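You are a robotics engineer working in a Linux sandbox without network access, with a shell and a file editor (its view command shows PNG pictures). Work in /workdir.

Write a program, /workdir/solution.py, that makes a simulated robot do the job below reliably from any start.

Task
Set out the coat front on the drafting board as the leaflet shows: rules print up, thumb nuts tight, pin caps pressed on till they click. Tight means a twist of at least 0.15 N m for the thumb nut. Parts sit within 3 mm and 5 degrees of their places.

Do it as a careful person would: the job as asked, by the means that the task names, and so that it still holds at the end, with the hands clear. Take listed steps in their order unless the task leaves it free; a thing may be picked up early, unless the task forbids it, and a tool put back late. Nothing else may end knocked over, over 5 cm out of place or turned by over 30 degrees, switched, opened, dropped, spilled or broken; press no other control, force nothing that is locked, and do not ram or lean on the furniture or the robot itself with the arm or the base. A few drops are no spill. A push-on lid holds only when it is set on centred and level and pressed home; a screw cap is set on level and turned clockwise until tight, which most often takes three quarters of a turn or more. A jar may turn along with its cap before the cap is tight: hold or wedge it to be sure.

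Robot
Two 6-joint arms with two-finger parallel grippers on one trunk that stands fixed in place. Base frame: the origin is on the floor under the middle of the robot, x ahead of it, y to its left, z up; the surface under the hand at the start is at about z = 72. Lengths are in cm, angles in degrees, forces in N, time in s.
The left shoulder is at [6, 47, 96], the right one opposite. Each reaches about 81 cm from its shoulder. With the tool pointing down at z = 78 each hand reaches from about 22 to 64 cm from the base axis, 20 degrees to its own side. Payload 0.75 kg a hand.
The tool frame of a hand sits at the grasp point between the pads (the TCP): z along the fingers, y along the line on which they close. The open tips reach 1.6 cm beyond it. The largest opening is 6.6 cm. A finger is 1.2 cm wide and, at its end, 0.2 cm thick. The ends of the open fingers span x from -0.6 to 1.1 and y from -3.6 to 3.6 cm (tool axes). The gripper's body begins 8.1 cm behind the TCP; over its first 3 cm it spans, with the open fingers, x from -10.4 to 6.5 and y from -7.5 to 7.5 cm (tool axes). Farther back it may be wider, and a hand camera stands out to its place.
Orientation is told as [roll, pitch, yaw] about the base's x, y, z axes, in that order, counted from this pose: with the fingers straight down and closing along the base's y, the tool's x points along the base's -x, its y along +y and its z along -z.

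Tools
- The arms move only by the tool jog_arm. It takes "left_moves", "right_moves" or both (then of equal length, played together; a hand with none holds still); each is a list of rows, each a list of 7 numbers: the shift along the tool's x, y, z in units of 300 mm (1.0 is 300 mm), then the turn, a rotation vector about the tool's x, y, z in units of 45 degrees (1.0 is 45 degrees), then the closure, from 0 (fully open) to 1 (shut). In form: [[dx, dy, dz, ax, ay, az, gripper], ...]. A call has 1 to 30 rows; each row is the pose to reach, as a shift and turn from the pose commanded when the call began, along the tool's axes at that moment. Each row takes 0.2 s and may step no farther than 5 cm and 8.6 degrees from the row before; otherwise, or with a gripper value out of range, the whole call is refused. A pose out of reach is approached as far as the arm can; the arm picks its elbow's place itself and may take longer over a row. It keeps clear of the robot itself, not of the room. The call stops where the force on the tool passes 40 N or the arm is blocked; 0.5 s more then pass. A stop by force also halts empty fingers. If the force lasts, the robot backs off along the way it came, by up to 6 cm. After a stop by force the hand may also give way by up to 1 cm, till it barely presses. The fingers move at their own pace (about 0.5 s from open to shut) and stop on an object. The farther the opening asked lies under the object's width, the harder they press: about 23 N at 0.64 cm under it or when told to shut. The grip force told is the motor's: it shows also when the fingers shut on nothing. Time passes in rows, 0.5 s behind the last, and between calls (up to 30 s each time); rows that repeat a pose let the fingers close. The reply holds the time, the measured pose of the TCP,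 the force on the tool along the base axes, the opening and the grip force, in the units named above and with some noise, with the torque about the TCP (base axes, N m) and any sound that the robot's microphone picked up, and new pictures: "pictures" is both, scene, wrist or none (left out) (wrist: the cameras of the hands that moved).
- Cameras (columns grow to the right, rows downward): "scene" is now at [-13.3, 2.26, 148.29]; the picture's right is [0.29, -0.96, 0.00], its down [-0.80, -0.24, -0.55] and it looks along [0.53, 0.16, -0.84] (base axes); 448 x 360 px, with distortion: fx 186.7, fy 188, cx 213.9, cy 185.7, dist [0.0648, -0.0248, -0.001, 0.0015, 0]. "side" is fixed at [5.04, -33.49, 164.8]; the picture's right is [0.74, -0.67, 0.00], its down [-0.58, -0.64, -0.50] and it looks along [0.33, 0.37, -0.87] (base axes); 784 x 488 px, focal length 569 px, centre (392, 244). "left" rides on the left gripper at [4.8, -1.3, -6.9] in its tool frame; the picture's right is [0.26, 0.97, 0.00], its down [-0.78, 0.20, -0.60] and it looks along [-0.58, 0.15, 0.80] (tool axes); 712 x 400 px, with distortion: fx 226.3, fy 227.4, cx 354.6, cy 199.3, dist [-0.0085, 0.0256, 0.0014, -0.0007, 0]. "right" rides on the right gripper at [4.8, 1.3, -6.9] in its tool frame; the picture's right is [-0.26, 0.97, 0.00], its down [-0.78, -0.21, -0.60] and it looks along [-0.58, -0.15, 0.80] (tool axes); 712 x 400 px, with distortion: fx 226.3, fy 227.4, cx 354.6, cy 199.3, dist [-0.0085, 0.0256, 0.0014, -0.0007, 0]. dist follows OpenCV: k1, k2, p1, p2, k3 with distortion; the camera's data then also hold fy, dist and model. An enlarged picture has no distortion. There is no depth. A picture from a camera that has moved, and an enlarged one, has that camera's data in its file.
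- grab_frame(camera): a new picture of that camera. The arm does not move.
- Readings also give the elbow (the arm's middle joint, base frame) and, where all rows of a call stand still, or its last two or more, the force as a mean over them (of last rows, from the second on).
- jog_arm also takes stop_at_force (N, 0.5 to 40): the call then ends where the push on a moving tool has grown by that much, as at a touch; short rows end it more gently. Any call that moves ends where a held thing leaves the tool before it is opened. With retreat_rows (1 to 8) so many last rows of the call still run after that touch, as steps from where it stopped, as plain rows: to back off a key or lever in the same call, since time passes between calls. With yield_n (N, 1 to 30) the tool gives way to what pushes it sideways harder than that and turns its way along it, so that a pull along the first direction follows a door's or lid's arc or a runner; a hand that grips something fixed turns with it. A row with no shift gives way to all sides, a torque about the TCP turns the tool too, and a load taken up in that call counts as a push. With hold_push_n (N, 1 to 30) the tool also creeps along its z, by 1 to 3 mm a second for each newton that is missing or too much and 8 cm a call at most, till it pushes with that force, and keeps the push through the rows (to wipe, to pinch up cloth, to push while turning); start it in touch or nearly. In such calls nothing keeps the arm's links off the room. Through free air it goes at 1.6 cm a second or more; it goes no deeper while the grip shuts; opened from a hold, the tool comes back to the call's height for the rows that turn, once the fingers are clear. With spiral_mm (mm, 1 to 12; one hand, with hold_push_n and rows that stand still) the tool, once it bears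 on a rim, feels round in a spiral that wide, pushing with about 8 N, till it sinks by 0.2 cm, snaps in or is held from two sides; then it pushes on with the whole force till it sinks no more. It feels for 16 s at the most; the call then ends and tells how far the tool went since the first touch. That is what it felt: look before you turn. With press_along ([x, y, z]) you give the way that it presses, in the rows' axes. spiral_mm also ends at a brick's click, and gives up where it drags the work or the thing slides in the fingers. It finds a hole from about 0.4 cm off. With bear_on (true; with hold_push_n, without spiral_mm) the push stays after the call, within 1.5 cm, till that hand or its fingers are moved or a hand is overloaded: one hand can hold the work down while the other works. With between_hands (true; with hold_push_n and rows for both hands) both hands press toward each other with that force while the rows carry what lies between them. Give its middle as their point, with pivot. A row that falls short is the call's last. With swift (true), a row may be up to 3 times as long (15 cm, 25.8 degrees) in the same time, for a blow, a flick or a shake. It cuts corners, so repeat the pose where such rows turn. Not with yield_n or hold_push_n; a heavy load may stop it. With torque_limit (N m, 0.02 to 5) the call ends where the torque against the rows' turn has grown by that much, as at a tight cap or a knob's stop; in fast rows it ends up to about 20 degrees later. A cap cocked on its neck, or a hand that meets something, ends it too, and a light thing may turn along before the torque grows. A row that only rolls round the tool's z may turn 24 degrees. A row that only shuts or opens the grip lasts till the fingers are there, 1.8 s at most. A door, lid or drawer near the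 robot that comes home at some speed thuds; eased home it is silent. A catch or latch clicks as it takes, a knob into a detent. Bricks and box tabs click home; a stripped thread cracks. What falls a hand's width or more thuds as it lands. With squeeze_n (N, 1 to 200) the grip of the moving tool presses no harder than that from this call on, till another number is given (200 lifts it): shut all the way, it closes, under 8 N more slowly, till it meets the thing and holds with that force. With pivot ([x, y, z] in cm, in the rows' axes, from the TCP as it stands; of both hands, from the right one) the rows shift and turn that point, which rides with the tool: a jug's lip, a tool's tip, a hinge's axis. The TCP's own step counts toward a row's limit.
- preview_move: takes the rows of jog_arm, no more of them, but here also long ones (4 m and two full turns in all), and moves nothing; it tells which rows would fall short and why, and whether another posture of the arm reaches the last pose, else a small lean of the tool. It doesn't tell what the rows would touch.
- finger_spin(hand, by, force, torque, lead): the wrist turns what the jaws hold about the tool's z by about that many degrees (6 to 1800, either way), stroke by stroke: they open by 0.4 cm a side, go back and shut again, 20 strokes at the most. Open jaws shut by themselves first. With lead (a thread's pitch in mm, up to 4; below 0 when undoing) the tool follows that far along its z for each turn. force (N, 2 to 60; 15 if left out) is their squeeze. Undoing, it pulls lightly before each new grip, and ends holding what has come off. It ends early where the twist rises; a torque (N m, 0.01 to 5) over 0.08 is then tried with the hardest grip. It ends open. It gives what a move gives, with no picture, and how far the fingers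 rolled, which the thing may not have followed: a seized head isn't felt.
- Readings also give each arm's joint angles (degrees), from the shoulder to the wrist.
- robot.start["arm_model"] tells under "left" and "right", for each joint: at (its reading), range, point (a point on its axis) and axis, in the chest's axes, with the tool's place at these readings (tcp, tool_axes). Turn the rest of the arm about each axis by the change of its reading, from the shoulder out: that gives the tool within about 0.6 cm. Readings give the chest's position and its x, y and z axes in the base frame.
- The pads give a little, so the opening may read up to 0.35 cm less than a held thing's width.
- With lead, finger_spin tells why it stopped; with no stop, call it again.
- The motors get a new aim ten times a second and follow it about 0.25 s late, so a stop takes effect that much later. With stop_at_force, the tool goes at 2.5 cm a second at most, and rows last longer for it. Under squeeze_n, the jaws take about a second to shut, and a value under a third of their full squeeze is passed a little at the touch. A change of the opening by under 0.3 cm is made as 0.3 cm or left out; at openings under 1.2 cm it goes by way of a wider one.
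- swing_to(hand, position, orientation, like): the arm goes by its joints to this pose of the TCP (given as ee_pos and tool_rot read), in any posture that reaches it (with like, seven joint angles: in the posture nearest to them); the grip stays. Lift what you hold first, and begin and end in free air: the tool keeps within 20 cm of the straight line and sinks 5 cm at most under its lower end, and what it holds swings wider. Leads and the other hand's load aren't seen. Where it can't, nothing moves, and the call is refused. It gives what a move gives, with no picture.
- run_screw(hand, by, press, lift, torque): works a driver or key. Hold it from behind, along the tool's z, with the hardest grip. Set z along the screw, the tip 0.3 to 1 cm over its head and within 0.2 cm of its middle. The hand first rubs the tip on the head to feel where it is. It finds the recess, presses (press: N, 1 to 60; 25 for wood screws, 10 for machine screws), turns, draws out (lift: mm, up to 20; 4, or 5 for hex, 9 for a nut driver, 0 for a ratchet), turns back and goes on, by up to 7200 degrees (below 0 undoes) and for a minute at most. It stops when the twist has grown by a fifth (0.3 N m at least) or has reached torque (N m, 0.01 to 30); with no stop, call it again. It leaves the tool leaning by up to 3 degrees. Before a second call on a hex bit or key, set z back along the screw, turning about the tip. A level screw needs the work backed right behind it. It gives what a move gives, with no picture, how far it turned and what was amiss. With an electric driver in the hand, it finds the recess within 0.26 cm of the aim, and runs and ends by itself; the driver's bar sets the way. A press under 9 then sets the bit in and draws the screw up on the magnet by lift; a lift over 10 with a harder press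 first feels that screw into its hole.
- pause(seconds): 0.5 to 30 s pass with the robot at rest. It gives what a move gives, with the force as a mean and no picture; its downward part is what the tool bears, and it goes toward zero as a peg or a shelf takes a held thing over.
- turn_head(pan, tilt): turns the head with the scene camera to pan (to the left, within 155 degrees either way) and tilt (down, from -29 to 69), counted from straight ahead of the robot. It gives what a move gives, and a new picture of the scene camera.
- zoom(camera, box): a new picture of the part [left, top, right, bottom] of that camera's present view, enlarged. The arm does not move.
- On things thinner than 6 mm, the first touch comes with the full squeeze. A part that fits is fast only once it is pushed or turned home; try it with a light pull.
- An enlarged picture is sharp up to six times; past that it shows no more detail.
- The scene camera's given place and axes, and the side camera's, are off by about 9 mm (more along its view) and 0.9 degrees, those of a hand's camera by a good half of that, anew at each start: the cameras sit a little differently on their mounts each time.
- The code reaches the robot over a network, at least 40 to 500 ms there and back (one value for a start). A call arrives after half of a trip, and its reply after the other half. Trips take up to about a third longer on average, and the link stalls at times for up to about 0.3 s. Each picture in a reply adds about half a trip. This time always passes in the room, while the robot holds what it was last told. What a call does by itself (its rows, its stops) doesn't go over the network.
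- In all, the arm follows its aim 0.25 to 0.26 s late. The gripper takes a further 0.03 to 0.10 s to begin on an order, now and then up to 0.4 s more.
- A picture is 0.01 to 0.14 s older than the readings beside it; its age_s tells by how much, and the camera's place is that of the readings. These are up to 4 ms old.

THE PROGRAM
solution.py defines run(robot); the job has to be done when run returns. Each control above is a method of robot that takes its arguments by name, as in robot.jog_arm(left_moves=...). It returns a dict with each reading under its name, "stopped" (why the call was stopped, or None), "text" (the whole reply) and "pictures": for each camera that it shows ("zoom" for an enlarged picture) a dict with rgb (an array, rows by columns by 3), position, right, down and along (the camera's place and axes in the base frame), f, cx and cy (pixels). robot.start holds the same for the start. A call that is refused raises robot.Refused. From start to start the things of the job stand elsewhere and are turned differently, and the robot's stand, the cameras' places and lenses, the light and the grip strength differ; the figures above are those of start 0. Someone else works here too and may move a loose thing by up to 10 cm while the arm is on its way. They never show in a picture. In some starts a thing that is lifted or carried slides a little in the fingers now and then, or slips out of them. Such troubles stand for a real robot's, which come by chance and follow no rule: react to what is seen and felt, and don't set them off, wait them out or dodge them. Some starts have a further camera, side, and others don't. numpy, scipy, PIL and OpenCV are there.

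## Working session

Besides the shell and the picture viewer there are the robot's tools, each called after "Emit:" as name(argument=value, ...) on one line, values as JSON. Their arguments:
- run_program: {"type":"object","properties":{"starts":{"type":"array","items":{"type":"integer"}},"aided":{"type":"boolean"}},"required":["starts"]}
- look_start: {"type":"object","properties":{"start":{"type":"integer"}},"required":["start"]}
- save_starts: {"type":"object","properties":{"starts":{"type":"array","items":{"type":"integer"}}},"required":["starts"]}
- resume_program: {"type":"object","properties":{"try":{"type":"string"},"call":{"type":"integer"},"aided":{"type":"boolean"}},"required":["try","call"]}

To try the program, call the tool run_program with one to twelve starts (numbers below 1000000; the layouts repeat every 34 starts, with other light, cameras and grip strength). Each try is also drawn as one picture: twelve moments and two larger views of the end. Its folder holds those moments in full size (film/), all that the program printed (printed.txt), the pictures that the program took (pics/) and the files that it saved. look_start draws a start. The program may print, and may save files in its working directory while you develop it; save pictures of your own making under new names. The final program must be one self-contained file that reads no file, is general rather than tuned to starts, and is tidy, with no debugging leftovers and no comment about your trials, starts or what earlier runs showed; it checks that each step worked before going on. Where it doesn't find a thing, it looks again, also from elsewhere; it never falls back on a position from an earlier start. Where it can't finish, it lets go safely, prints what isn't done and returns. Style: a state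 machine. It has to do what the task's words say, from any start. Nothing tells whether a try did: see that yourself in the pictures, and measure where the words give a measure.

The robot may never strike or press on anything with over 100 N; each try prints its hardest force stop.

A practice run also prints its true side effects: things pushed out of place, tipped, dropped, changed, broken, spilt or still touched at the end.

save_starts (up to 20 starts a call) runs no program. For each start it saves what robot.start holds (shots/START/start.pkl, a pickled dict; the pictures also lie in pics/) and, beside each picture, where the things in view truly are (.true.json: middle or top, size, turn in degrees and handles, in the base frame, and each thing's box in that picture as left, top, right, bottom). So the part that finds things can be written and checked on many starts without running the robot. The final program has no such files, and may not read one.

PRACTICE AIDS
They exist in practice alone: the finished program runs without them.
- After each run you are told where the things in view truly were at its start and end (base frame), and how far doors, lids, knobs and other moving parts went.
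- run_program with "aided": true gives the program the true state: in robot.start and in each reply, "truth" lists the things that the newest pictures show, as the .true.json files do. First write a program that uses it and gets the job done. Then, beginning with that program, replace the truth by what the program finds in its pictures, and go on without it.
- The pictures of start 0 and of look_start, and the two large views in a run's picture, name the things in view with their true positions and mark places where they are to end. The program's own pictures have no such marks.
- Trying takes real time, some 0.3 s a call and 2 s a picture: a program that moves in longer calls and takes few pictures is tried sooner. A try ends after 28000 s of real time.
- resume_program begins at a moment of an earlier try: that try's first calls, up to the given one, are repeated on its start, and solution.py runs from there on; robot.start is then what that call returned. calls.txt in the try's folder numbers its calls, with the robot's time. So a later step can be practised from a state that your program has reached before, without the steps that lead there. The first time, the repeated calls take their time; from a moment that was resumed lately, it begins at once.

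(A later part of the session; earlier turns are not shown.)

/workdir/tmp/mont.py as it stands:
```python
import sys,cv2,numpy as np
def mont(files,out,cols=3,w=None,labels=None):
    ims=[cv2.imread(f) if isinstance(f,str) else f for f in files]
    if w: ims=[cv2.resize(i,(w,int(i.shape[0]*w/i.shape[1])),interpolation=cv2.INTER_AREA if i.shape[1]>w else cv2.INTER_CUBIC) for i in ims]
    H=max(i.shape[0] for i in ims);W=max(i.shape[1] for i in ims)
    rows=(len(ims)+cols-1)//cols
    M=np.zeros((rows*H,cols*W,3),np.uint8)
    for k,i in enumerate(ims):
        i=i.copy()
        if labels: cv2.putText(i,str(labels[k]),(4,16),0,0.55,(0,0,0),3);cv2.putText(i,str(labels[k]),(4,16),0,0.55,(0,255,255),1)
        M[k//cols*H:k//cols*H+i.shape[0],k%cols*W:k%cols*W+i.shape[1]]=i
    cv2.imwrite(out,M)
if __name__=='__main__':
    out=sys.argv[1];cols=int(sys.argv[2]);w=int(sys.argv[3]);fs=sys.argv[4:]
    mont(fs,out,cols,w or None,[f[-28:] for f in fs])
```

```bash
cd /workdir && cat src/40_arm.py src/45_setup.py
```

```text
# ----------------------------------------------------------------------------
# One arm: calibration against the board, and motion that allows for joint friction
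# ----------------------------------------------------------------------------

SHOULDER = np.array([6.0, 47.0, 96.0])  # the left one
FULL_OPENING = 6.6
WRIST_SPAN = 60.2
JOINT_RANGE = np.array([[-174, -103, 18, -174, -104, -174], [174, 69.8, 177, 174, 125, 174]]) * DEG
JOINT_STIFFNESS = np.array([34000, 34000, 34000, 6000, 6000, 6000])  # N cm for each radian


class Mishap(Exception):
    """Something went wrong on the way: the hand met an obstacle or lost what it held."""


class Resistance(Mishap):
    """A turn has met the torque that it was to stop at."""


class Slip(Mishap):
    """The part has left the fingers."""


class Calibration:
    """Joint offsets, camera mount and base offset of one arm, from its pictures of the board."""
    SPREAD = np.r_[np.full(6, 2.5 * DEG), np.full(3, 0.5), np.full(3, 0.6 * DEG),
                   1.5, 1.5, 1.0, 0.4 * DEG, 0.4 * DEG, 2 * DEG]
    MISFIT = np.linalg.inv(stiffness(0.04, 0.1))

    def __init__(self, shoulder):
        self.shoulder = shoulder
        self.x = np.zeros(18)
        self.sightings = []
        self.local = None

    def base(self):
        return nudged(flat(*self.shoulder), self.x[12:]) @ flat(*-self.shoulder)

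    def modelled(self, q):
        return self.base() @ forward(self.shoulder, q + self.x[:6])[0]

    def leftover(self, T):
        """What the last picture showed beyond the model; it fades with the distance from there."""
        if self.local is None:
            return np.zeros(6)
        where, twist = self.local
        apart = twist_between(where, T)
        return twist * np.exp(-(apart[:3] @ apart[:3]) / 12 ** 2 - (apart[3:] @ apart[3:]) / 0.5 ** 2)

    def tool(self, q):
        T = self.modelled(q)
        return nudged(T, self.leftover(T))

    def postures(self, T):
        """Joint readings and wrist spans for many tool poses."""
        q, span = inverse(self.shoulder, inv(self.base()) @ T)
        return q - self.x[:6], span

    def joints(self, T):
        """The joint readings at which the tool truly has the pose T, or comes nearest to it."""
        return np.clip(self.postures(nudged(T, -self.leftover(T)))[0], *JOINT_RANGE)

    def camera(self, tool, mount):
        return tool @ mount @ nudged(np.eye(4), self.x[6:12])

    def compare(self, sighting):
        """How far a sighting puts the board off, the derivative of that, and its uncertainty."""
        q, mount, seen, covariance, board = sighting
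        base, origin = self.base(), board[:3, 3]
        tool, points, axes = forward(self.shoulder, q + self.x[:6])
        tool, points, axes = base @ tool, apply(base, points), axes @ base[:3, :3].T
        camera = self.camera(tool, mount)
        J = np.hstack([np.vstack([np.cross(axes, origin - points).T, axes.T]),
                       twists_about(camera[:3, 3], camera[:3, :3], origin),
                       twists_about(self.shoulder, np.eye(3), origin)])
        lever = twists_about(tool[:3, 3], np.eye(3), origin)
        weight = np.linalg.inv(covariance + lever @ self.MISFIT @ lever.T)
        return twist_between(camera @ seen, board), J, weight, lever

    def learn(self, view, fit, board):
        covariance = np.linalg.inv(fit.information + stiffness(20, 60))
        sighting = (view.q, view.mount, inv(view.camera) @ fit.T, covariance, board)
        self.sightings = self.sightings[:14] + self.sightings[14:][-40:] + [sighting]
        for _ in range(3 if len(self.sightings) < 14 else 1):
            A, b = np.diag(self.SPREAD ** -2), -self.x / self.SPREAD ** 2
            for each in self.sightings:
                miss, J, weight, _ = self.compare(each)
                trust = 1 if len(self.sightings) < 4 else 1 / (1 + miss @ weight @ miss / 30)
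                A += trust * J.T @ weight @ J
                b += trust * J.T @ weight @ miss
            self.x = self.x + np.linalg.solve(A, b)
        miss, _, weight, lever = self.compare(sighting)
        self.local = self.modelled(view.q), self.MISFIT @ lever.T @ weight @ miss


class Slack:
    """How far each joint's command must lead it: its sag under gravity, and friction against its motion."""

    def __init__(self):
        self.x = np.array([[0, 0, -1.3, 0.3], [0, -1.2, -1.3, 0.7], [0, -0.3, 0, 0.45],
                           [0, 0, 0, 0.15], [0, -0.3, 0, 0.15], [0, 0, 0, 0.25]])[:, [0, 1, 3]] * DEG
        self.P = np.tile(np.diag(np.array([0.05, 0.3, 0.15]) * DEG) ** 2, (6, 1, 1))

    def terms(self, shoulder, q, sense):
        tool, points, axes = forward(shoulder, q)
        masses = [(points[2], 1.0, 2), (points[3], 1.0, 3), ((points[3] + tool[:3, 3]) / 2, 1.6, 5)]
        load = sum(weight * (np.arange(6) < carried_by) * np.einsum('ij,ij->i', axes, np.cross(at - points, -UP))
                   for at, weight, carried_by in masses)
        return np.c_[np.ones(6), load / [1, 150, 60, 16, 16, 1], sense]

    def lead(self, terms):
        return (self.x * terms).sum(1)

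    def learn(self, terms, lead, joints):
        for j in np.flatnonzero(joints):
            self.P[j, 0, 0] += (0.05 * DEG) ** 2
            spread = self.P[j] @ terms[j]
            gain = spread / (terms[j] @ spread + (0.1 * DEG) ** 2)
            self.x[j] += gain * (lead[j] - self.x[j] @ terms[j])
            self.P[j] -= np.outer(gain, spread)

    def forget(self):
        self.x[:, 0] = 0
        self.P[:, 0, :] = self.P[:, :, 0] = 0
        self.P[:, 0, 0] = (self.x[:, 2] + 0.1 * DEG) ** 2


class Arm:
    """Moves one hand to true poses, and takes pictures with it."""

    def __init__(self, robot, name, board):
        self.robot, self.name, self.board = robot, name, board
        self.side = 1 if name == 'left' else -1
        self.shoulder = SHOULDER * [1, self.side, 1]
        self.calibration, self.slack = Calibration(self.shoulder), Slack()
        self.closure, self.clicked = 0.0, False
        self.load = self.hold = self.mount = None
        self.read(robot.start)
        self.lose_command()

    def read(self, reply):
        self.reply = reply
        roll, pitch, yaw = np.array(reply[self.name + '_tool_rot']) * DEG
        self.told = pose(rot(2, yaw) @ rot(1, pitch) @ rot(0, roll) @ DOWNWARD, reply[self.name + '_ee_pos'])
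        q = np.array(reply[self.name + '_joint angles'])[[0, 1, 3, 4, 5, 6]] * DEG
        q[[0, 3, 5]] *= -self.side
        exact = inverse(self.shoulder, self.told, np.copysign(1, q[4]))[0]
        self.q = exact if np.abs(exact - q).max() < 0.6 * DEG else q
        self.opening = reply[self.name + '_opening']
        self.force = np.array(reply[self.name + '_contact_force'])

    def call(self, control, **arguments):
        self.read(getattr(self.robot, control)(**arguments))
        self.clicked |= any(word in str(self.reply.get('heard')) for word in ('snap', 'click'))
        return self.reply

    def lose_command(self):
        """After the robot has set the command itself, it is estimated anew from the readings."""
        self.slack.forget()
        self.command = self.q + self.slack.lead(self.slack.terms(self.shoulder, self.q, np.zeros(6)))

    @property
    def tool(self):
        return self.calibration.tool(self.q)

    @property
    def held(self):
        """The pose of the part in the hand."""
        return self.tool @ inv(self.hold)

    def set_opening(self, opening):
        self.closure = float(np.clip(1 - opening / FULL_OPENING, 0, 1))

    def grip(self, opening):
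        self.set_opening(opening)
        self.wait(2)

    def play(self, commands, **options):
        """Sends joint commands as rows of jog_arm."""
        commands = self.within_limits([np.clip(q, *JOINT_RANGE) for q in commands])
        while commands:
            start = inv(forward(self.shoulder, self.command)[0])
            steps = [start @ forward(self.shoulder, q)[0] for q in commands[:30]]
            rows = [np.r_[T[:3, 3] / 30, rotvec(T[:3, :3]) / (45 * DEG), self.closure].tolist() for T in steps]
            reply = self.call('jog_arm', **{self.name + '_moves': rows}, **(options if len(commands) <= 30 else {}))
            self.command, commands = commands[:30][-1], commands[30:]
            if reply['stopped'] or 'out of reach' in reply['text']:
                self.lose_command()
                why = str(reply['stopped'] or 'a pose was out of reach')
                raise (Slip if 'left the tool' in why else Resistance if 'torque' in why else Mishap)(why)
        if self.load and self.opening < self.load.shape.width - 1.0:
            raise Slip('the fingers have shut on nothing')

    def route(self, start, goal, pace):
        """Joint angles along a straight line of the TCP, one for each row, easing out at the end."""
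        A, B = forward(self.shoulder, start)[0], forward(self.shoulder, goal)[0]
        way = twist_between(A, B)
        length = max(np.linalg.norm(way[:3]) / pace, np.linalg.norm(way[3:]) / (6.5 * DEG),
                     np.abs(goal - start)[[0, 3, 4, 5]].sum() / (7.5 * DEG))
        if length <= 0.35:
            return [goal]
        count = int(np.ceil(length + 1.2))
        steps = np.minimum(1, np.minimum(np.arange(count) * 0.5 + 0.6, np.arange(count)[::-1] * 0.5 + 0.25))
        path = []
        for share in np.cumsum(steps)[:-1] / steps.sum():
            between = start + share * (goal - start)
            T = forward(self.shoulder, between)[0]
            T[:3, 3] = A[:3, 3] + share * way[:3]
            wrist = T[:3, 3] - HAND * T[:3, 2] - self.shoulder
            T[:3, 3] -= wrist * max(0, 1 - WRIST_SPAN / np.linalg.norm(wrist))
            q = inverse(self.shoulder, T, np.copysign(1, between[4]))[0]
            path.append(between + wrap(q - between))
        return path + [goal]

    def move(self, *goals, pace=4.0, **options):
        """Goes through the true tool poses given; pace is in cm for each row."""
        path = [self.q]
        for goal in goals:
            path += self.route(path[-1], self.calibration.joints(goal), pace)
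        self.follow(path[1:], **options)

    def follow(self, path, touching=False, dwell=0, **options):
        """Goes through joint angles, one set for each row; in free air it learns the slack from the outcome."""
        lead, commands, before = self.command - self.q, [], self.q
        for previous, q in zip([before] + path, path):
            moving = np.abs(q - previous) > 0.025 * DEG
            terms = self.slack.terms(self.shoulder, q, np.sign(q - previous))
            lead = np.where(moving, self.slack.lead(terms), lead)
            commands.append(q + lead)
        self.play(commands + commands[-1:] * dwell, **options)
        if not touching:
            self.slack.learn(terms, self.command - self.q, moving)
        trace_move(self, before, path[-1], terms, moving, not touching)  #D

    def strain(self, point, force):
        """What to add to the joint commands so that a point of the tool bears on something with that much more force."""
        _, points, axes = forward(self.shoulder, self.q + self.calibration.x[:6])
        return np.cross(axes, point - points) @ force / JOINT_STIFFNESS

    def push_down(self, point, newtons):
        self.play([self.command + share * self.strain(point, -newtons * UP) for share in (0.5, 1, 1)])

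    def rub(self, point, newtons):
        """Works a point of the tool, which bears on something, to and fro in several directions."""
        strains = [self.strain(point, np.r_[way, 0]) for way in circle((0, 0), newtons, 8)[[0, 2, 1, 3]]]
        self.play([self.command + share * strain for strain in strains for share in (1, 1, 0, -1, -1, 0)])

    def within_limits(self, commands):
        """Halves the steps that are too long for one row."""
        result, waiting = [self.command], commands[::-1]
        while waiting:
            way = twist_between(forward(self.shoulder, result[-1])[0], forward(self.shoulder, waiting[-1])[0])
            if np.linalg.norm(way[:3]) < 4.7 and np.linalg.norm(way[3:]) < 8 * DEG:
                result.append(waiting.pop())
            else:
                waiting.append((result[-1] + waiting[-1]) / 2)
        return result[1:]

    def settle(self, goal, cm=0.08, degrees=0.6, tries=6):
        """Corrects the pose until the readings agree with the goal."""
        for _ in range(tries):
            miss = twist_between(self.tool, goal)
            if np.linalg.norm(miss[:3]) < cm and np.linalg.norm(miss[3:]) < degrees * DEG:
                return True
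            self.move(goal, pace=1.0)
        return False

    def wait(self, rows=1, **options):
        self.play([self.command] * rows, **options)

    def swing(self, T):
        """Goes by the joints to a pose as the robot reads it; this also makes the command known."""
        R = T[:3, :3] @ DOWNWARD
        angles = np.array([np.arctan2(R[2, 1], R[2, 2]), -np.arcsin(R[2, 0]), np.arctan2(R[1, 0], R[0, 0])])
        q = inverse(self.shoulder, T)[0]
        like = np.insert(q * [-self.side, 1, 1, -self.side, 1, -self.side], 2, 0)
        self.call('swing_to', hand=self.name, position=T[:3, 3].tolist(),
                  orientation=(angles / DEG).tolist(), like=(like / DEG).tolist())
        self.slack.forget()
        self.command = q

    def place_view(self, view):
        view.tool = self.calibration.tool(view.q)
        view.camera = self.calibration.camera(view.tool, view.mount)
        if self.load:
            self.load.T = view.tool @ inv(self.hold)

    def snapshot(self):
        """The hand camera's view, from the last reply if that has one."""
        if self.name not in self.reply.get('pictures', {}):
            self.wait(pictures='wrist')
        view = View(self.reply.pop('pictures')[self.name])
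        view.q, view.opening = self.q, self.opening
        view.mount = self.mount = inv(forward(self.shoulder, self.q)[0]) @ view.told
        self.place_view(view)
        return view

    def enlarge(self, view, point, radius):
        """An enlarged picture of what lies within radius of a point; the hand has not moved since view."""
        half = np.clip(radius * view.focal[0] / max(apply(inv(view.camera), point)[2], 3), 34, 150) * np.array([1.78, 1])
        corner = np.clip(view.project(point) - half, 0, np.array(view.rgb.shape[1::-1]) - 2 * half)
        box = np.r_[corner, corner + 2 * half].astype(int).tolist()
        close = View(self.robot.zoom(camera=self.name, box=box)['pictures']['zoom'])
        drift = view.camera @ inv(view.told) @ close.told @ inv(view.camera)
        close.camera, close.tool, close.opening = drift @ view.camera, drift @ view.tool, view.opening
        return close

    def look(self):
        """A view whose camera pose is corrected by the board, if enough of that is in sight."""
        view = self.snapshot()
        fit = self.board.follow(view)
        if fit.agreeing > 40 and fit.share > 0.55:
            self.calibration.learn(view, fit, self.board.T)
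            self.place_view(view)
        view.board_fit = fit  #D
        return view


def comfortable(q, span, longest, shoulder_limit=68.5):
    """Whether postures keep away from the joints' ends and from the singular ones."""
    return ((span < longest) & (np.abs(q[..., 0]) < 150 * DEG) & (q[..., 1] > -70 * DEG) & (q[..., 1] < shoulder_limit * DEG)
            & (q[..., 2] < 160 * DEG) & (np.abs(q[..., 3]) < 120 * DEG) & (q[..., 4] > 14 * DEG)
            & (q[..., 4] < 120 * DEG) & (np.abs(q[..., 5]) < 168 * DEG))


def find_board(robot, board):
    """Finds the board with the head camera; the world frame is then tied to this pose."""
    for pan, tilt in ((10, 52), (-20, 50), (35, 50), (5, 38)):
        wide = View(robot.turn_head(pan=pan, tilt=tilt)['pictures']['scene'])
        size = np.array(wide.rgb.shape[1::-1])
        for y in (14, -14, 42):
            centre = np.array([46.0, y, BOARD_Z])
            corner = np.clip(wide.project(centre) - size / 5, 0, size * 0.6)
            box = np.r_[corner, corner + size * 0.4].astype(int).tolist()
            view = View(robot.zoom(camera='scene', box=box)['pictures']['zoom'])
            for guess in board.guesses(view, centre, 42)[:4]:
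                fit = fit_edges(view, board, guess, stiffness(1, 1), (8, 4, 2))
                log('board', fit.seen, fit.agreeing, fit.T[:3, 3], heading(fit.T[:2, 0]) / DEG)  #D
                if fit.agreeing > 230 and fit.share > 0.55:
                    board.T = flat(*fit.T[:2, 3], BOARD_Z, heading(fit.T[:2, 0]))
                    return True
    return False


def viewpoints(arm, mount, count):
    """Widely differing, safe tool poses from which the hand camera sees the board."""
    random, board, n = np.random.default_rng(0), arm.board.T, 6000
    ys = sorted([board[1, 3] - 6 * arm.side, 46 * arm.side if arm.side > 0 else -30])
    places = random.uniform([26, ys[0], 82], [board[0, 3] + 4, ys[1], 102], (n, 3))
    angles = random.uniform([-180, -20, -20], [180, 45, 20], (n, 3)) * DEG
    T = poses(tool_down(angles[:, 0], angles[:, 1]) @ rot(0, angles[:, 2]), places)
    q, span = inverse(arm.shoulder, T)
    good = comfortable(q, span, 57.5) & (np.abs(q[:, 3]) < 60 * DEG) & (q[:, 4] > 25 * DEG)
    T, q = T[good], q[good]
    body = carry(T, np.vstack([finger_points(FULL_OPENING)[::3], BODY]))
    rear = arm.board.corners()[:, 0].max()
    good = ((body[..., 2] > 81) & (body[..., 0] < rear - 2) & ((body[..., 0] > 23) | (body[..., 2] > 90))).all(1)
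    marks = apply(board, grid(np.linspace(-15, 15, 5), np.linspace(-10, 10, 4), [0]))
    cameras = T @ mount
    seen = np.einsum('nji,nmj->nmi', cameras[:, :3, :3], marks - cameras[:, None, :3, 3])
    x, y = (seen[..., k] / np.maximum(seen[..., 2], 0.01) for k in (0, 1))
    in_sight = ((np.abs(x) < 1.25) & (y > -0.83) & ((y < -0.1) | ((np.abs(x) < 0.35) & (y < 0.6)))).mean(1)
    sight_line = cameras[:, :3, 3] - board[:3, 3]
    distance = np.linalg.norm(sight_line, axis=1)
    good &= (in_sight > 0.65) & (sight_line[:, 2] > 0.55 * distance) & (distance < 46)
    T, q = T[good], q[good] * [2, 2, 1.5, 1, 1, 0.6]
    chosen = [np.argmin((distance - 30 * in_sight)[good])]
    while len(chosen) < min(count, len(T)):
        chosen.append(np.linalg.norm(q[:, None] - q[chosen], axis=2).min(1).argmax())
    tour = chosen[:1]
    while len(tour) < len(chosen):
        tour.append(min(set(chosen) - set(tour), key=lambda k: np.abs(q[k] - q[tour[-1]]).max()))
    return T[tour]


def calibrate(arm):
    """Shows the board to the hand camera from many postures; False if too few views fit."""
    random = np.random.default_rng(0)
    for T in viewpoints(arm, arm.snapshot().mount, 14):
        arm.move(T, pictures='wrist')
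        view = arm.snapshot()
        doubt = 1 / (1 + len(arm.calibration.sightings))
        for attempt in range(25):
            jolt = np.zeros(6) if attempt == 0 else random.normal(size=6) * [2, 2, 1, 0.03, 0.03, 0.05] * doubt ** 0.5
            reaches = (28, 14, 7, 3, 2) if doubt > 0.2 or attempt else (10, 5, 3, 2)
            fit = fit_edges(view, arm.board, nudged(arm.board.T, jolt), stiffness(1, 2), reaches)
            if fit.agreeing > 120 and fit.share > 0.7:
                arm.calibration.learn(view, fit, arm.board.T)
                break
        if attempt: log(keep(view, 'cal_' + arm.name, fit), arm.name, 'cal', attempt, fit.seen, fit.agreeing)  #D
    log(arm.name, 'x', arm.calibration.x[:6] / DEG, tw(arm.calibration.x[6:12]), tw(arm.calibration.x[12:]), '\n', arm.slack.x.T / DEG)  #D
    return len(arm.calibration.sightings) >= 7
```

```bash
cd /workdir && cat tmp/share3.py; ls runs | tail -30; ./lg 042_start40 "CHECK|SETBACK|MISHAP|TOUCH|INSERT" 400 | head -70
```

```text
import pickle,glob,numpy as np
R=[r for f in glob.glob('/workdir/tmp/share_042*.pkl') for r in pickle.load(open(f,'rb'))]
good=[r for r in R if r[0] not in('40','72')]
print(len(good),np.percentile([r[5] for r in good],[0,1,5,25,50]).round(2),np.percentile([min(r[6],9) for r in good],[50,90,95,99,100]).round(2))
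for r in good:
    if r[5]<.7 or r[6]>.4: print('%s %d %s %s n%d share %.2f gap %.2f tint %.2f merit %.2f'%r)
print()
for r in R:
    if r[0] in('40','72') and r[1]<(90 if r[0]=='40' else 170) and (r[5]<.7 or r[6]>.4 or r[3] in (('ches','wais') if r[0]=='40' else ('top ',))): print('%s %d %s %s n%d share %.2f gap %.2f tint %.2f merit %.2f'%r)
037_start46
037_start47
037_start54
037_start59
037_start61
037_start63
037_start66
038_start34
039_start34
040_start34
041_start34
042_start40
042_start41
042_start49
042_start50
042_start51
042_start52
042_start56
042_start57
042_start68
042_start72
042_start76
042_start81
043_start40
044_start40
045_start40
046_start51
046_start57
046_start68
046_start76
== checkpoint call 84 t 213.5 INSERT 0 long rule
  INSERT long rule 0 True shift 0 off 0.09 height 0.14 of 1.35 [0.14 0.12 0.09 0.04]
== CHECK call 101 t 230.4
CHECK long rule 0.98 [ 0.25  0.33 -0.97  0.29  0.33 -0.83  0.34  0.33 -0.58  0.41  0.32 -0.27]
== checkpoint call 115 t 260.6 INSERT 1 long rule
  INSERT long rule 0 True shift 0 off 0.09 height 0.30 of 1.35 [0.11 0.15 0.22 0.3 ]
== CHECK call 137 t 281.9
CHECK long rule 0.97 [ 0.29  0.41 -0.49  0.3   0.41 -0.43  0.32  0.41 -0.33  0.35  0.41 -0.2 ]
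== checkpoint call 148 t 306.8 INSERT 2 top rule
  INSERT top rule 0 True shift 0 off 0.12 height 0.23 of 0.85 [0.23 0.19 0.15]
== CHECK call 169 t 327.4
CHECK top rule 0.98 [ 0.66 -0.76 -0.55  0.67 -0.62 -0.5   0.67 -0.46 -0.45]
  TOUCH top rule (13.5, -6.5) 0.02
== CHECK call 185 t 360.0
CHECK top rule 0.98 [ 0.71 -0.4  -1.01  0.7  -0.43 -0.87  0.7  -0.45 -0.7 ]
!! SETBACK in SET_DOWN chest rule -> PLAN
== checkpoint call 222 t 426.8 INSERT 3 chest rule
  INSERT chest rule 0 True shift 0 off 0.11 height -0.05 of 0.85 [-0.13 -0.05]
== CHECK call 238 t 442.5
CHECK chest rule 0.88 [ 0.17 -1.21 -1.98  0.17 -1.09 -0.94]
!! SETBACK in SET_DOWN waist rule -> PLAN
== checkpoint call 277 t 515.0 INSERT 4 waist rule
  INSERT waist rule 0 True shift 0 off 0.14 height 1.64 of 0.85 [1.64 1.11]
  INSERT waist rule 1 True shift 0 off 0.08 height -0.07 of 0.85 [-0.09 -0.07]
== CHECK call 301 t 540.3
CHECK waist rule 0.97 [ 0.44 -0.55 -0.85  0.44 -0.53 -1.2 ]
!! SETBACK in SET_DOWN pocket rule -> PLAN
== checkpoint call 338 t 610.4 INSERT 5 pocket rule
  INSERT pocket rule 0 True shift 0 off 0.12 height 0.47 of 0.85 [0.47 0.18]
== CHECK call 358 t 629.0
CHECK pocket rule 0.86 [ 0.27 -1.46 -1.87  0.3  -0.85 -1.25]
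  TOUCH pocket rule (-12.5, -6.5) 0.00
== CHECK call 369 t 654.7
CHECK pocket rule 0.93 [ 0.7  -1.12 -1.44  0.72 -0.65 -0.95]
  TOUCH pocket rule (-12.5, 6.5) -0.00
== CHECK call 382 t 682.4
CHECK pocket rule 0.98 [-0.52 -0.54 -1.21 -0.52 -0.6  -1.1 ]
== checkpoint call 394 t 706.6 INSERT 6 lapel rule
  INSERT lapel rule 0 True shift 0 off 1.07 height 1.66 of 0.85 [1.66 0.26]
  INSERT lapel rule 1 True shift 0 off 0.20 height 1.23 of 0.85 [1.22 1.23]
  INSERT lapel rule 2 True shift 0 off 0.14 height 0.70 of 0.85 [0.54 0.7 ]
== CHECK call 437 t 751.6
CHECK lapel rule 0.75 [-0.59 -0.75  2.61 -0.81 -0.75 -2.3 ]
  TOUCH lapel rule (-7.1, -6.5) 0.10
== CHECK call 448 t 779.2
CHECK lapel rule 0.86 [-0.49  1.11 -0.4  -0.94  1.    0.64]
!! SETBACK in SET_DOWN armhole template -> PLAN
== checkpoint call 480 t 844.9 INSERT 7 armhole template
  INSERT armhole template 0 True shift 0 off 0.10 height 1.28 of 0.85 [1.28 1.28]
  INSERT armhole template 1 True shift 0 off 0.06 height 1.35 of 0.85 [1.3  1.35]
  INSERT armhole template 2 True shift 0.35 off 0.49 height 1.39 of 0.85 [1.37 1.39]
  INSERT armhole template 3 True shift -0.35 off 0.19 height 1.28 of 0.85 [1.22 1.28]
  INSERT armhole template 4 True shift 0.65 off 0.74 height 1.39 of 0.85 [1.39 1.38]
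  INSERT armhole template 5 True shift 0 off 0.07 height 0.26 of 0.85 [0.08 0.26]
== CHECK call 548 t 913.4
CHECK armhole template 0.76 [-0.02  0.29  3.86 -0.73  0.33  3.54]
  TOUCH armhole template (2.1, 6.5) -0.29
== CHECK call 560 t 941.0
CHECK armhole template 0.76 [ 0.63  0.14  4.01 -0.21  0.19  2.36]
  TOUCH armhole template (2.1, 6.5) -0.09
== CHECK call 571 t 965.5
CHECK armhole template 0.81 [0.41 0.02 3.98 0.12 0.05 2.04]
  TOUCH armhole template (2.1, 6.5) -0.37
== CHECK call 587 t 994.7
CHECK armhole template 0.77 [ 0.61  0.41  4.62 -0.13  0.46  2.99]
  TOUCH armhole template (2.1, 6.5) -0.19
== CHECK call 599 t 1021.8
CHECK armhole template 0.58 [ 0.53  0.52  4.6  -0.6   0.58  3.83]
  TOUCH armhole template (2.1, 6.5) -0.34
== CHECK call 610 t 1049.4
```

```bash
cd /workdir && python3 tmp/share3.py | tail -45; ls runs/042_start40 runs/042_start72/film; cat tmp/v2.py | head -30
```

```text
41 73 CHECK top  n122 share 0.90 gap 0.50 tint 0.64 merit 0.76
41 73 CHECK long n134 share 0.99 gap inf tint 0.96 merit 0.90
41 73 CHECK ches n101 share 0.54 gap -0.06 tint 0.90 merit 0.53
41 85 CHECK top  n122 share 0.89 gap 0.45 tint 0.67 merit 0.82
41 85 CHECK long n112 share 0.96 gap inf tint 0.96 merit 0.38
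41 85 CHECK ches n113 share 0.56 gap -0.09 tint 0.87 merit 0.55
41 86 CHECK top  n122 share 0.90 gap 0.43 tint 0.64 merit 0.76
41 86 CHECK long n105 share 0.99 gap inf tint 0.96 merit 0.39
41 86 CHECK ches n113 share 0.58 gap -0.07 tint 0.87 merit 0.57
41 87 CHECK long n112 share 0.98 gap inf tint 0.96 merit 0.39
41 87 CHECK ches n112 share 0.56 gap -0.08 tint 0.87 merit 0.55
41 88 LOCATE ches n122 share 0.69 gap -0.07 tint 0.85 merit 0.68
41 88 LOCATE wais n110 share 0.68 gap -0.05 tint 0.72 merit 0.67
41 88 LOCATE pock n97 share 0.61 gap 0.03 tint 1.00 merit 0.60
41 97 CHECK long n85 share 0.98 gap 0.45 tint 0.93 merit 0.38
41 97 CHECK top  n34 share 0.53 gap 0.10 tint 0.99 merit 0.20
41 97 CHECK long n74 share 1.00 gap inf tint 0.99 merit 0.39

72 143 CHECK top  n122 share 0.39 gap 0.49 tint 0.00 merit 0.09
72 143 CHECK long n100 share 0.81 gap 0.42 tint 0.79 merit 0.32
72 160 LOCATE top  n120 share 0.47 gap 0.48 tint 0.03 merit 0.11
72 165 CHECK top  n33 share 0.00 gap 0.05 tint 0.01 merit 0.00
72 165 CHECK long n81 share 0.90 gap 0.44 tint 0.85 merit 0.35
40 45 CHECK long n34 share 1.00 gap inf tint 0.87 merit 0.38
40 46 CHECK long n47 share 0.96 gap inf tint 0.99 merit 0.37
40 54 CHECK long n94 share 0.99 gap 0.44 tint 1.00 merit 0.39
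40 54 CHECK top  n122 share 0.62 gap -0.00 tint 0.92 merit 0.61
40 65 LOCATE ches n84 share 0.86 gap -0.03 tint 0.75 merit 0.72
40 65 LOCATE wais n115 share 0.87 gap -0.01 tint 0.58 merit 0.72
40 72 CHECK ches n122 share 0.29 gap -0.29 tint 0.52 merit 0.24
40 72 CHECK wais n96 share 0.36 gap inf tint 0.47 merit 0.33
40 73 CHECK ches n122 share 0.34 gap -0.22 tint 0.47 merit 0.31
40 73 CHECK wais n94 share 0.35 gap -0.14 tint 0.54 merit 0.33
40 74 CHECK ches n122 share 0.32 gap -0.23 tint 0.47 merit 0.29
40 74 CHECK wais n92 share 0.39 gap inf tint 0.52 merit 0.34
40 75 LOCATE long n76 share 0.70 gap 0.07 tint 0.55 merit 0.27
40 75 LOCATE ches n122 share 0.35 gap -0.41 tint 0.62 merit 0.34
40 75 LOCATE wais n112 share 0.55 gap 0.33 tint 0.42 merit 0.39
40 84 CHECK top  n64 share 0.66 gap -0.02 tint 0.97 merit 0.63
40 84 CHECK long n83 share 0.90 gap 0.44 tint 0.86 merit 0.35
40 84 CHECK ches n64 share 0.11 gap -0.16 tint 0.28 merit 0.07
40 85 CHECK long n89 share 1.00 gap inf tint 0.98 merit 0.39
40 85 CHECK ches n102 share 0.30 gap 0.05 tint 0.48 merit 0.26
40 85 CHECK wais n67 share 0.40 gap -0.41 tint 0.78 merit 0.16
40 86 LOCATE ches n40 share 0.78 gap 0.01 tint 0.86 merit 0.71
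runs/042_start40:
calls.txt
ck
film
film.png
moves.pkl
out.txt
pics
printed.txt
solution.py
text.txt
v

runs/042_start72/film:
00_0s.png
01_74s.png
02_175s.png
03_358s.png
04_687s.png
05_942s.png
06_1161s.png
07_1586s.png
08_2174s.png
09_2674s.png
10_3125s.png
11_3625s.png
import sys,glob,os
os.environ['OFFLINE']='1'
sys.path[:0]=['dev','tmp']
from lib import *
from mont import mont
fs=[f for p in sys.argv[3:] for f in sorted(glob.glob(p))]
mont([drawn(load(f)) for f in fs],'tmp/m1.png',int(sys.argv[1]),int(sys.argv[2]) or None,[f[5:8]+f[14:].replace('/v/',' ')[:-4] for f in fs])
```

```bash
cd /workdir && python3 tmp/v2.py 3 640 runs/042_start40/v/0054_* runs/042_start40/v/006[4-9]_* runs/042_start40/v/007[0-2]_* && ls runs/042_start40/v | sed -n 53,75p | tr '\n' ' '
```

```text
0053_refit.pkl 0054_refit.pkl 0055_locate.pkl 0056_refit.pkl 0057_refit.pkl 0058_refit.pkl 0059_refit.pkl 0060_refit.pkl 0061_refit.pkl 0062_refit.pkl 0063_refit.pkl 0064_refit.pkl 0065_locate.pkl 0066_refit.pkl 0067_refit.pkl 0068_refit.pkl 0069_refit.pkl 0070_refit.pkl 0071_refit.pkl 0072_refit.pkl 0073_refit.pkl 0074_refit.pkl 0075_locate.pkl 
```

View /workdir/tmp/m1.png

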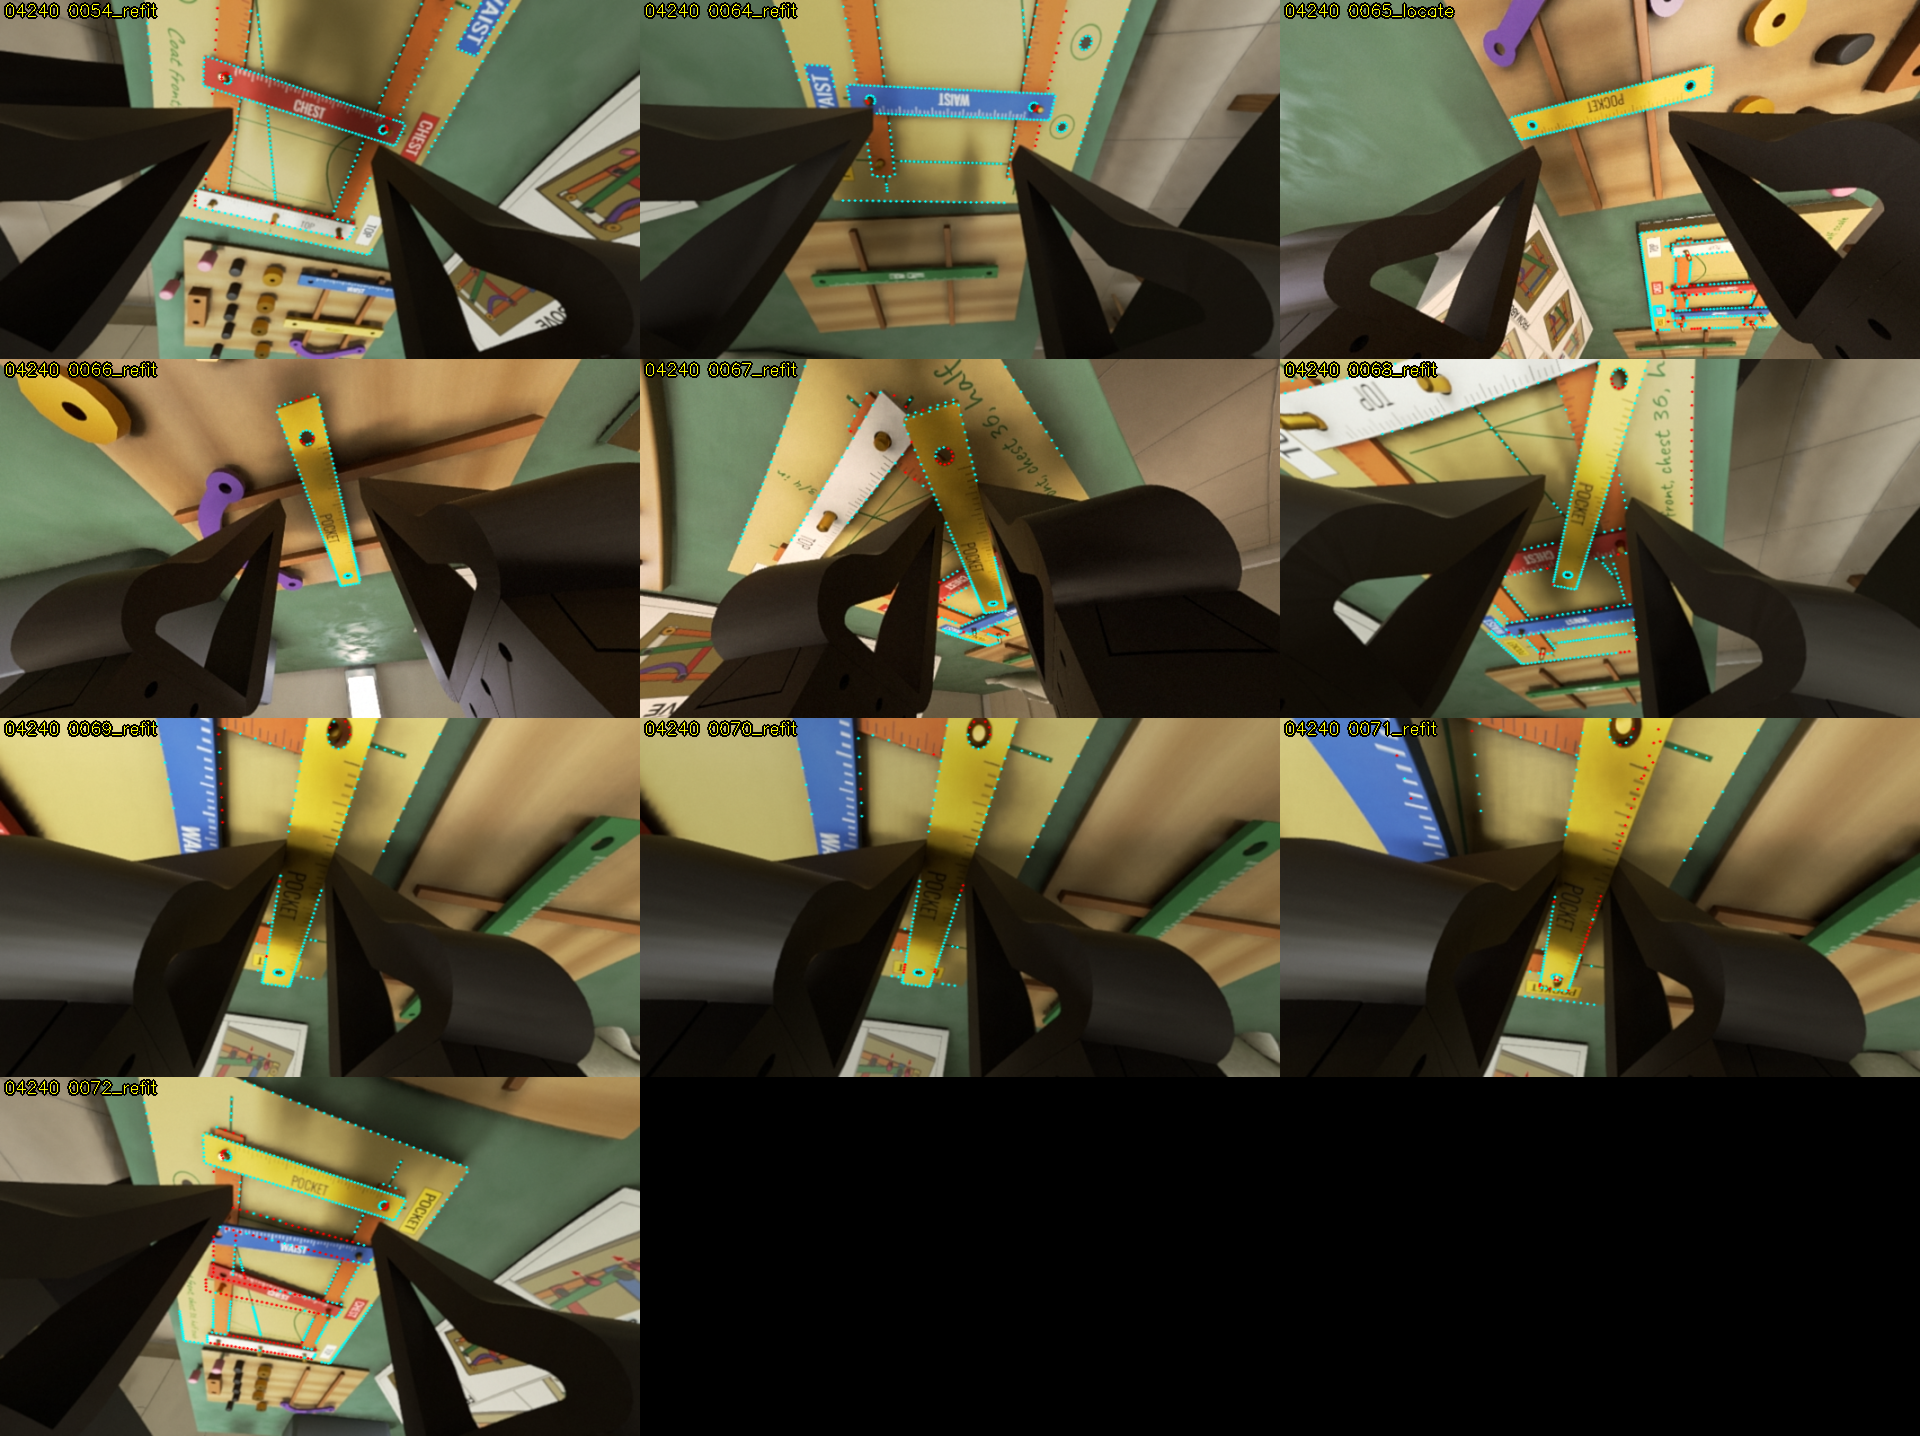

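```bash
cd /workdir && cat tmp/share2.py; grep -nE "^(1[2-6][0-9]) |CHECK |SETBACK|MISHAP|TOUCH|INSERT|== " runs/042_start72/out.txt | awk -F: '{print $2 $3}' | sed -n '/^12[0-9] /,/^16[6-9] /p' | cut -c1-150 | head -90
```

```text
import sys; sys.path[:0]=['tmp']
from picfit import *
import re
run=sys.argv[1]; rows=[]; call=0; state=''
for l in open(f'runs/{run}/out.txt'):
    m=re.match(r'== checkpoint call (\d+) t \S+ (\w+)',l)
    if m: call=int(m[1]); state=m[2]
    m=re.match(r'== ([A-Z_]+) call',l)
    if m: state=m[1]
    m=re.match(r'(\d+) .*(refit|locate|search)',l)
    if not m or not call or state not in ('CHECK','LOCATE'): continue
    f=glob.glob(f'runs/{run}/v/{int(m[1]):04d}_*')[0]; v=load(f)
    if v.focal[0]>300: continue
    job=job_at(run,call); th=job.thing
    if not th or not isinstance(th.shape,Plate): continue
    if th and v.inputs and th.shape.name==v.inputs[0][0] and not th.place: th.T=v.inputs[0][5]
    for t in job.things:
        if t.place and t.place.done:
            w=v.beneath([o for o in job.things if o is not t and o.middle[2]>t.middle[2]+0.25 and job.board.under(o.middle)])
            fit=t.shape.best_fit(w,t.T,t.shape.doubt(t.T,0.1,0.25,1),3,(5,3,2))
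            a=fit.agrees[fit.kinds==0]
            if len(a)>=30: rows.append((run[9:],int(m[1]),state,t.shape.name[:4],len(a),a.mean(),t.place.gap(fit.T),t.shape.tint(w,apply(fit.T,t.shape.inner)),fit.merit))
pickle.dump(rows,open(f'tmp/share_{run}.pkl','wb'))
120 top rule refit 0.98 1.00 [ 0.39 -0.14  0.07 -0.   -0.03 -0.09]
== CARRY call 310 t 578.4
121 top rule refit 0.97 0.85 [-0.56 -1.08 -0.02 -0.27  0.34  0.96]
== checkpoint call 312 t 585.9 INSERT 3 top rule
122 top rule refit 0.90 0.88 [ 0.21 -0.13 -0.08  0.01 -0.18 -0.04]
123 top rule refit 0.88 0.85 [-0.11  0.25 -0.04 -0.24  0.02 -0.06]
  INSERT top rule 0 True shift 0 off 0.04 height 0.04 of 0.85 [0.04 0.03 0.02]
== CHECK call 327 t 600.0
124 top rule refit 0.98 0.95 [-0.61  0.33 -0.39 -0.01 -0.12 -0.23]
CHECK top rule 0.98 [-0.63  0.08 -0.25 -0.61  0.32 -0.38 -0.58  0.59 -0.52]
== checkpoint call 329 t 605.0 PRESS 3 top rule
  TOUCH top rule (13.5, -6.5) -0.06
== CHECK call 340 t 626.8
125 top rule refit 0.98 0.95 [-0.42  0.24 -0.43 -0.01 -0.06 -0.22]
CHECK top rule 0.98 [-0.44 -0.02 -0.36 -0.42  0.22 -0.42 -0.39  0.49 -0.5 ]
== checkpoint call 342 t 630.0 CHOOSE 4 top rule
== LOCATE call 342 t 630.0
126 pocket rule locate 0.98 1.00 [ 61.56 -19.84  73.52] [ 0.68  0.23  1.3   0.01 -0.   -0.17]
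== checkpoint call 346 t 642.5 PLAN 4 pocket rule
== PICK call 346 t 642.5
127 pocket rule refit 0.98 1.00 [ 1.06 -0.24 -1.04  0.   -0.62  0.18]
== CARRY call 354 t 654.9
128 pocket rule refit 0.94 0.57 [ 1.09 -0.68  0.86 -0.04 -0.83 -1.05]
== checkpoint call 355 t 658.3 INSERT 4 pocket rule
129 pocket rule refit 0.96 0.58 [-0.02  0.01 -0.2  -0.29  0.11 -0.04]
130 pocket rule refit 0.85 0.57 [-0.13  0.49  0.79 -0.07 -0.72  0.22]
  INSERT pocket rule 0 True shift 0 off 0.12 height 0.25 of 0.85 [0.06 0.25]
== CHECK call 372 t 674.3
131 pocket rule refit 0.95 0.96 [-1.09  0.93  0.89  0.01  0.1   0.32]
CHECK pocket rule 0.95 [-1.13  0.57  1.   -1.06  1.29  0.78]
== checkpoint call 374 t 679.9 PRESS 4 pocket rule
  TOUCH pocket rule (-12.5, -6.5) 0.01
== CHECK call 384 t 704.6
132 pocket rule refit 0.97 0.96 [-1.01 -0.22 -1.48 -0.01 -0.1   0.12]
CHECK pocket rule 0.97 [-1.02 -0.36 -1.59 -1.   -0.09 -1.38]
== checkpoint call 386 t 711.6 PRESS 4 pocket rule
  TOUCH pocket rule (-12.5, 6.5) -0.05
== CHECK call 397 t 737.5
133 pocket rule refit 0.94 0.96 [-0.53  0.79 -1.41 -0.   -0.02  0.13]
CHECK pocket rule 0.94 [-0.55  0.64 -1.43 -0.52  0.94 -1.39]
== checkpoint call 399 t 745.1 CHOOSE 5 pocket rule
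== LOCATE call 399 t 745.1
134 waist rule locate 0.93 0.94 [61.56 -9.89 73.6 ] [-0.36 -0.3  -0.7   0.04 -0.64 -0.19]
== checkpoint call 400 t 748.3 PLAN 5 waist rule
== PICK call 400 t 748.3
135 waist rule refit 0.98 1.00 [ 0.49 -0.02 -2.2   0.01 -2.72 -0.31]
== CARRY call 413 t 765.9
136 waist rule refit 0.95 0.59 [-0.23  0.84  2.49  0.26 -0.62 -0.02]
== SET_DOWN call 414 t 771.3
!! SETBACK in SET_DOWN waist rule -> PLAN
== checkpoint call 424 t 780.8 PLAN 5 waist rule
== PICK call 424 t 780.8
137 waist rule refit 0.90 0.93 [ 2.44  0.01 -0.04 -0.04  0.   -0.24]
== CARRY call 437 t 800.8
138 waist rule refit 0.92 0.86 [-1.66 -0.65  0.07 -0.1  -0.21  0.09]
== checkpoint call 438 t 805.3 INSERT 5 waist rule
139 waist rule refit 0.96 0.85 [ 0.12  0.31 -0.39 -0.01 -0.07  0.05]
140 waist rule refit 0.96 0.82 [ 0.29  0.24 -0.03 -0.1  -0.05  0.13]
  INSERT waist rule 0 True shift 0 off 0.20 height 1.95 of 0.85 [1.95 1.86]
141 waist rule refit 0.98 0.88 [ 0.6  -0.32 -0.5   0.11  0.02  0.03]
142 waist rule refit 0.82 0.88 [-0.34 -0.14  0.69  0.18 -1.29 -0.28]
  INSERT waist rule 1 True shift 0 off 0.03 height 0.46 of 0.85 [0.46 0.09]
== CHECK call 472 t 836.1
143 waist rule refit 0.95 1.00 [-0.48  0.8  -0.78  0.    0.03  0.04]
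CHECK waist rule 0.95 [-0.48  0.85 -0.82 -0.48  0.76 -0.75]
== checkpoint call 474 t 841.5 CHOOSE 6 waist rule
== LOCATE call 474 t 841.5
144 lapel rule locate 0.96 1.00 [55.28 42.69 73.52] [-5.13  0.67  7.2  -0.05 -1.12 -0.08]
== checkpoint call 475 t 844.6 PLAN 6 lapel rule
== PICK call 475 t 844.6
145 lapel rule refit 0.99 0.82 [ 2.84  0.07 -2.63 -0.01 -0.29 -0.38]
== CARRY call 486 t 858.6
146 lapel rule refit 0.96 0.76 [-0.52  2.48  1.18  0.41 -0.07  0.46]
== checkpoint call 487 t 862.6 INSERT 6 lapel rule
147 lapel rule refit 0.96 0.76 [ 0.05 -1.56 -0.31  0.12  0.04  0.01]
148 lapel rule refit 0.92 0.75 [ 0.34 -1.01 -0.37  0.49  0.15  0.03]
  INSERT lapel rule 0 True shift 0 off 0.20 height 1.30 of 0.85 [1.13 1.3 ]
149 lapel rule refit 0.96 0.76 [ 0.05  0.05  0.17 -0.1   0.04  0.07]
150 lapel rule refit 0.95 0.75 [-0.29 -0.78 -0.01  0.45  0.12 -0.02]
  INSERT lapel rule 1 True shift 0 off 0.10 height 1.31 of 0.85 [1.13 1.31]
151 lapel rule refit 0.96 0.76 [-0.09  2.99  0.1  -0.2  -0.31  0.04]
152 lapel rule refit 0.91 0.76 [ 1.11 -5.57 -0.45  0.02  0.2  -0.03]
  INSERT lapel rule 2 True shift 0.35 off 0.88 height -0.07 of 0.85 [-0.2  -0.07]
153 lapel rule refit 0.95 0.77 [-0.31  2.2   0.01 -0.1  -0.12  0.  ]
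154 lapel rule refit 0.97 0.75 [-0.16 -0.19 -0.21  0.41  0.14  0.1 ]
  INSERT lapel rule 3 True shift 0.35 off 0.43 height 1.27 of 0.85 [1.04 1.27]
155 lapel rule refit 0.94 0.76 [-0.5   1.79  0.58 -0.22 -0.23 -0.04]
156 lapel rule refit 0.97 0.74 [ 0.45 -0.74 -1.2   0.83  0.27  0.19]
  INSERT lapel rule 4 True shift -0.35 off 0.23 height 1.30 of 0.85 [1.13 1.3 ]
157 lapel rule refit 0.95 0.75 [-0.49  1.83  0.79 -0.28  0.05  0.03]
```

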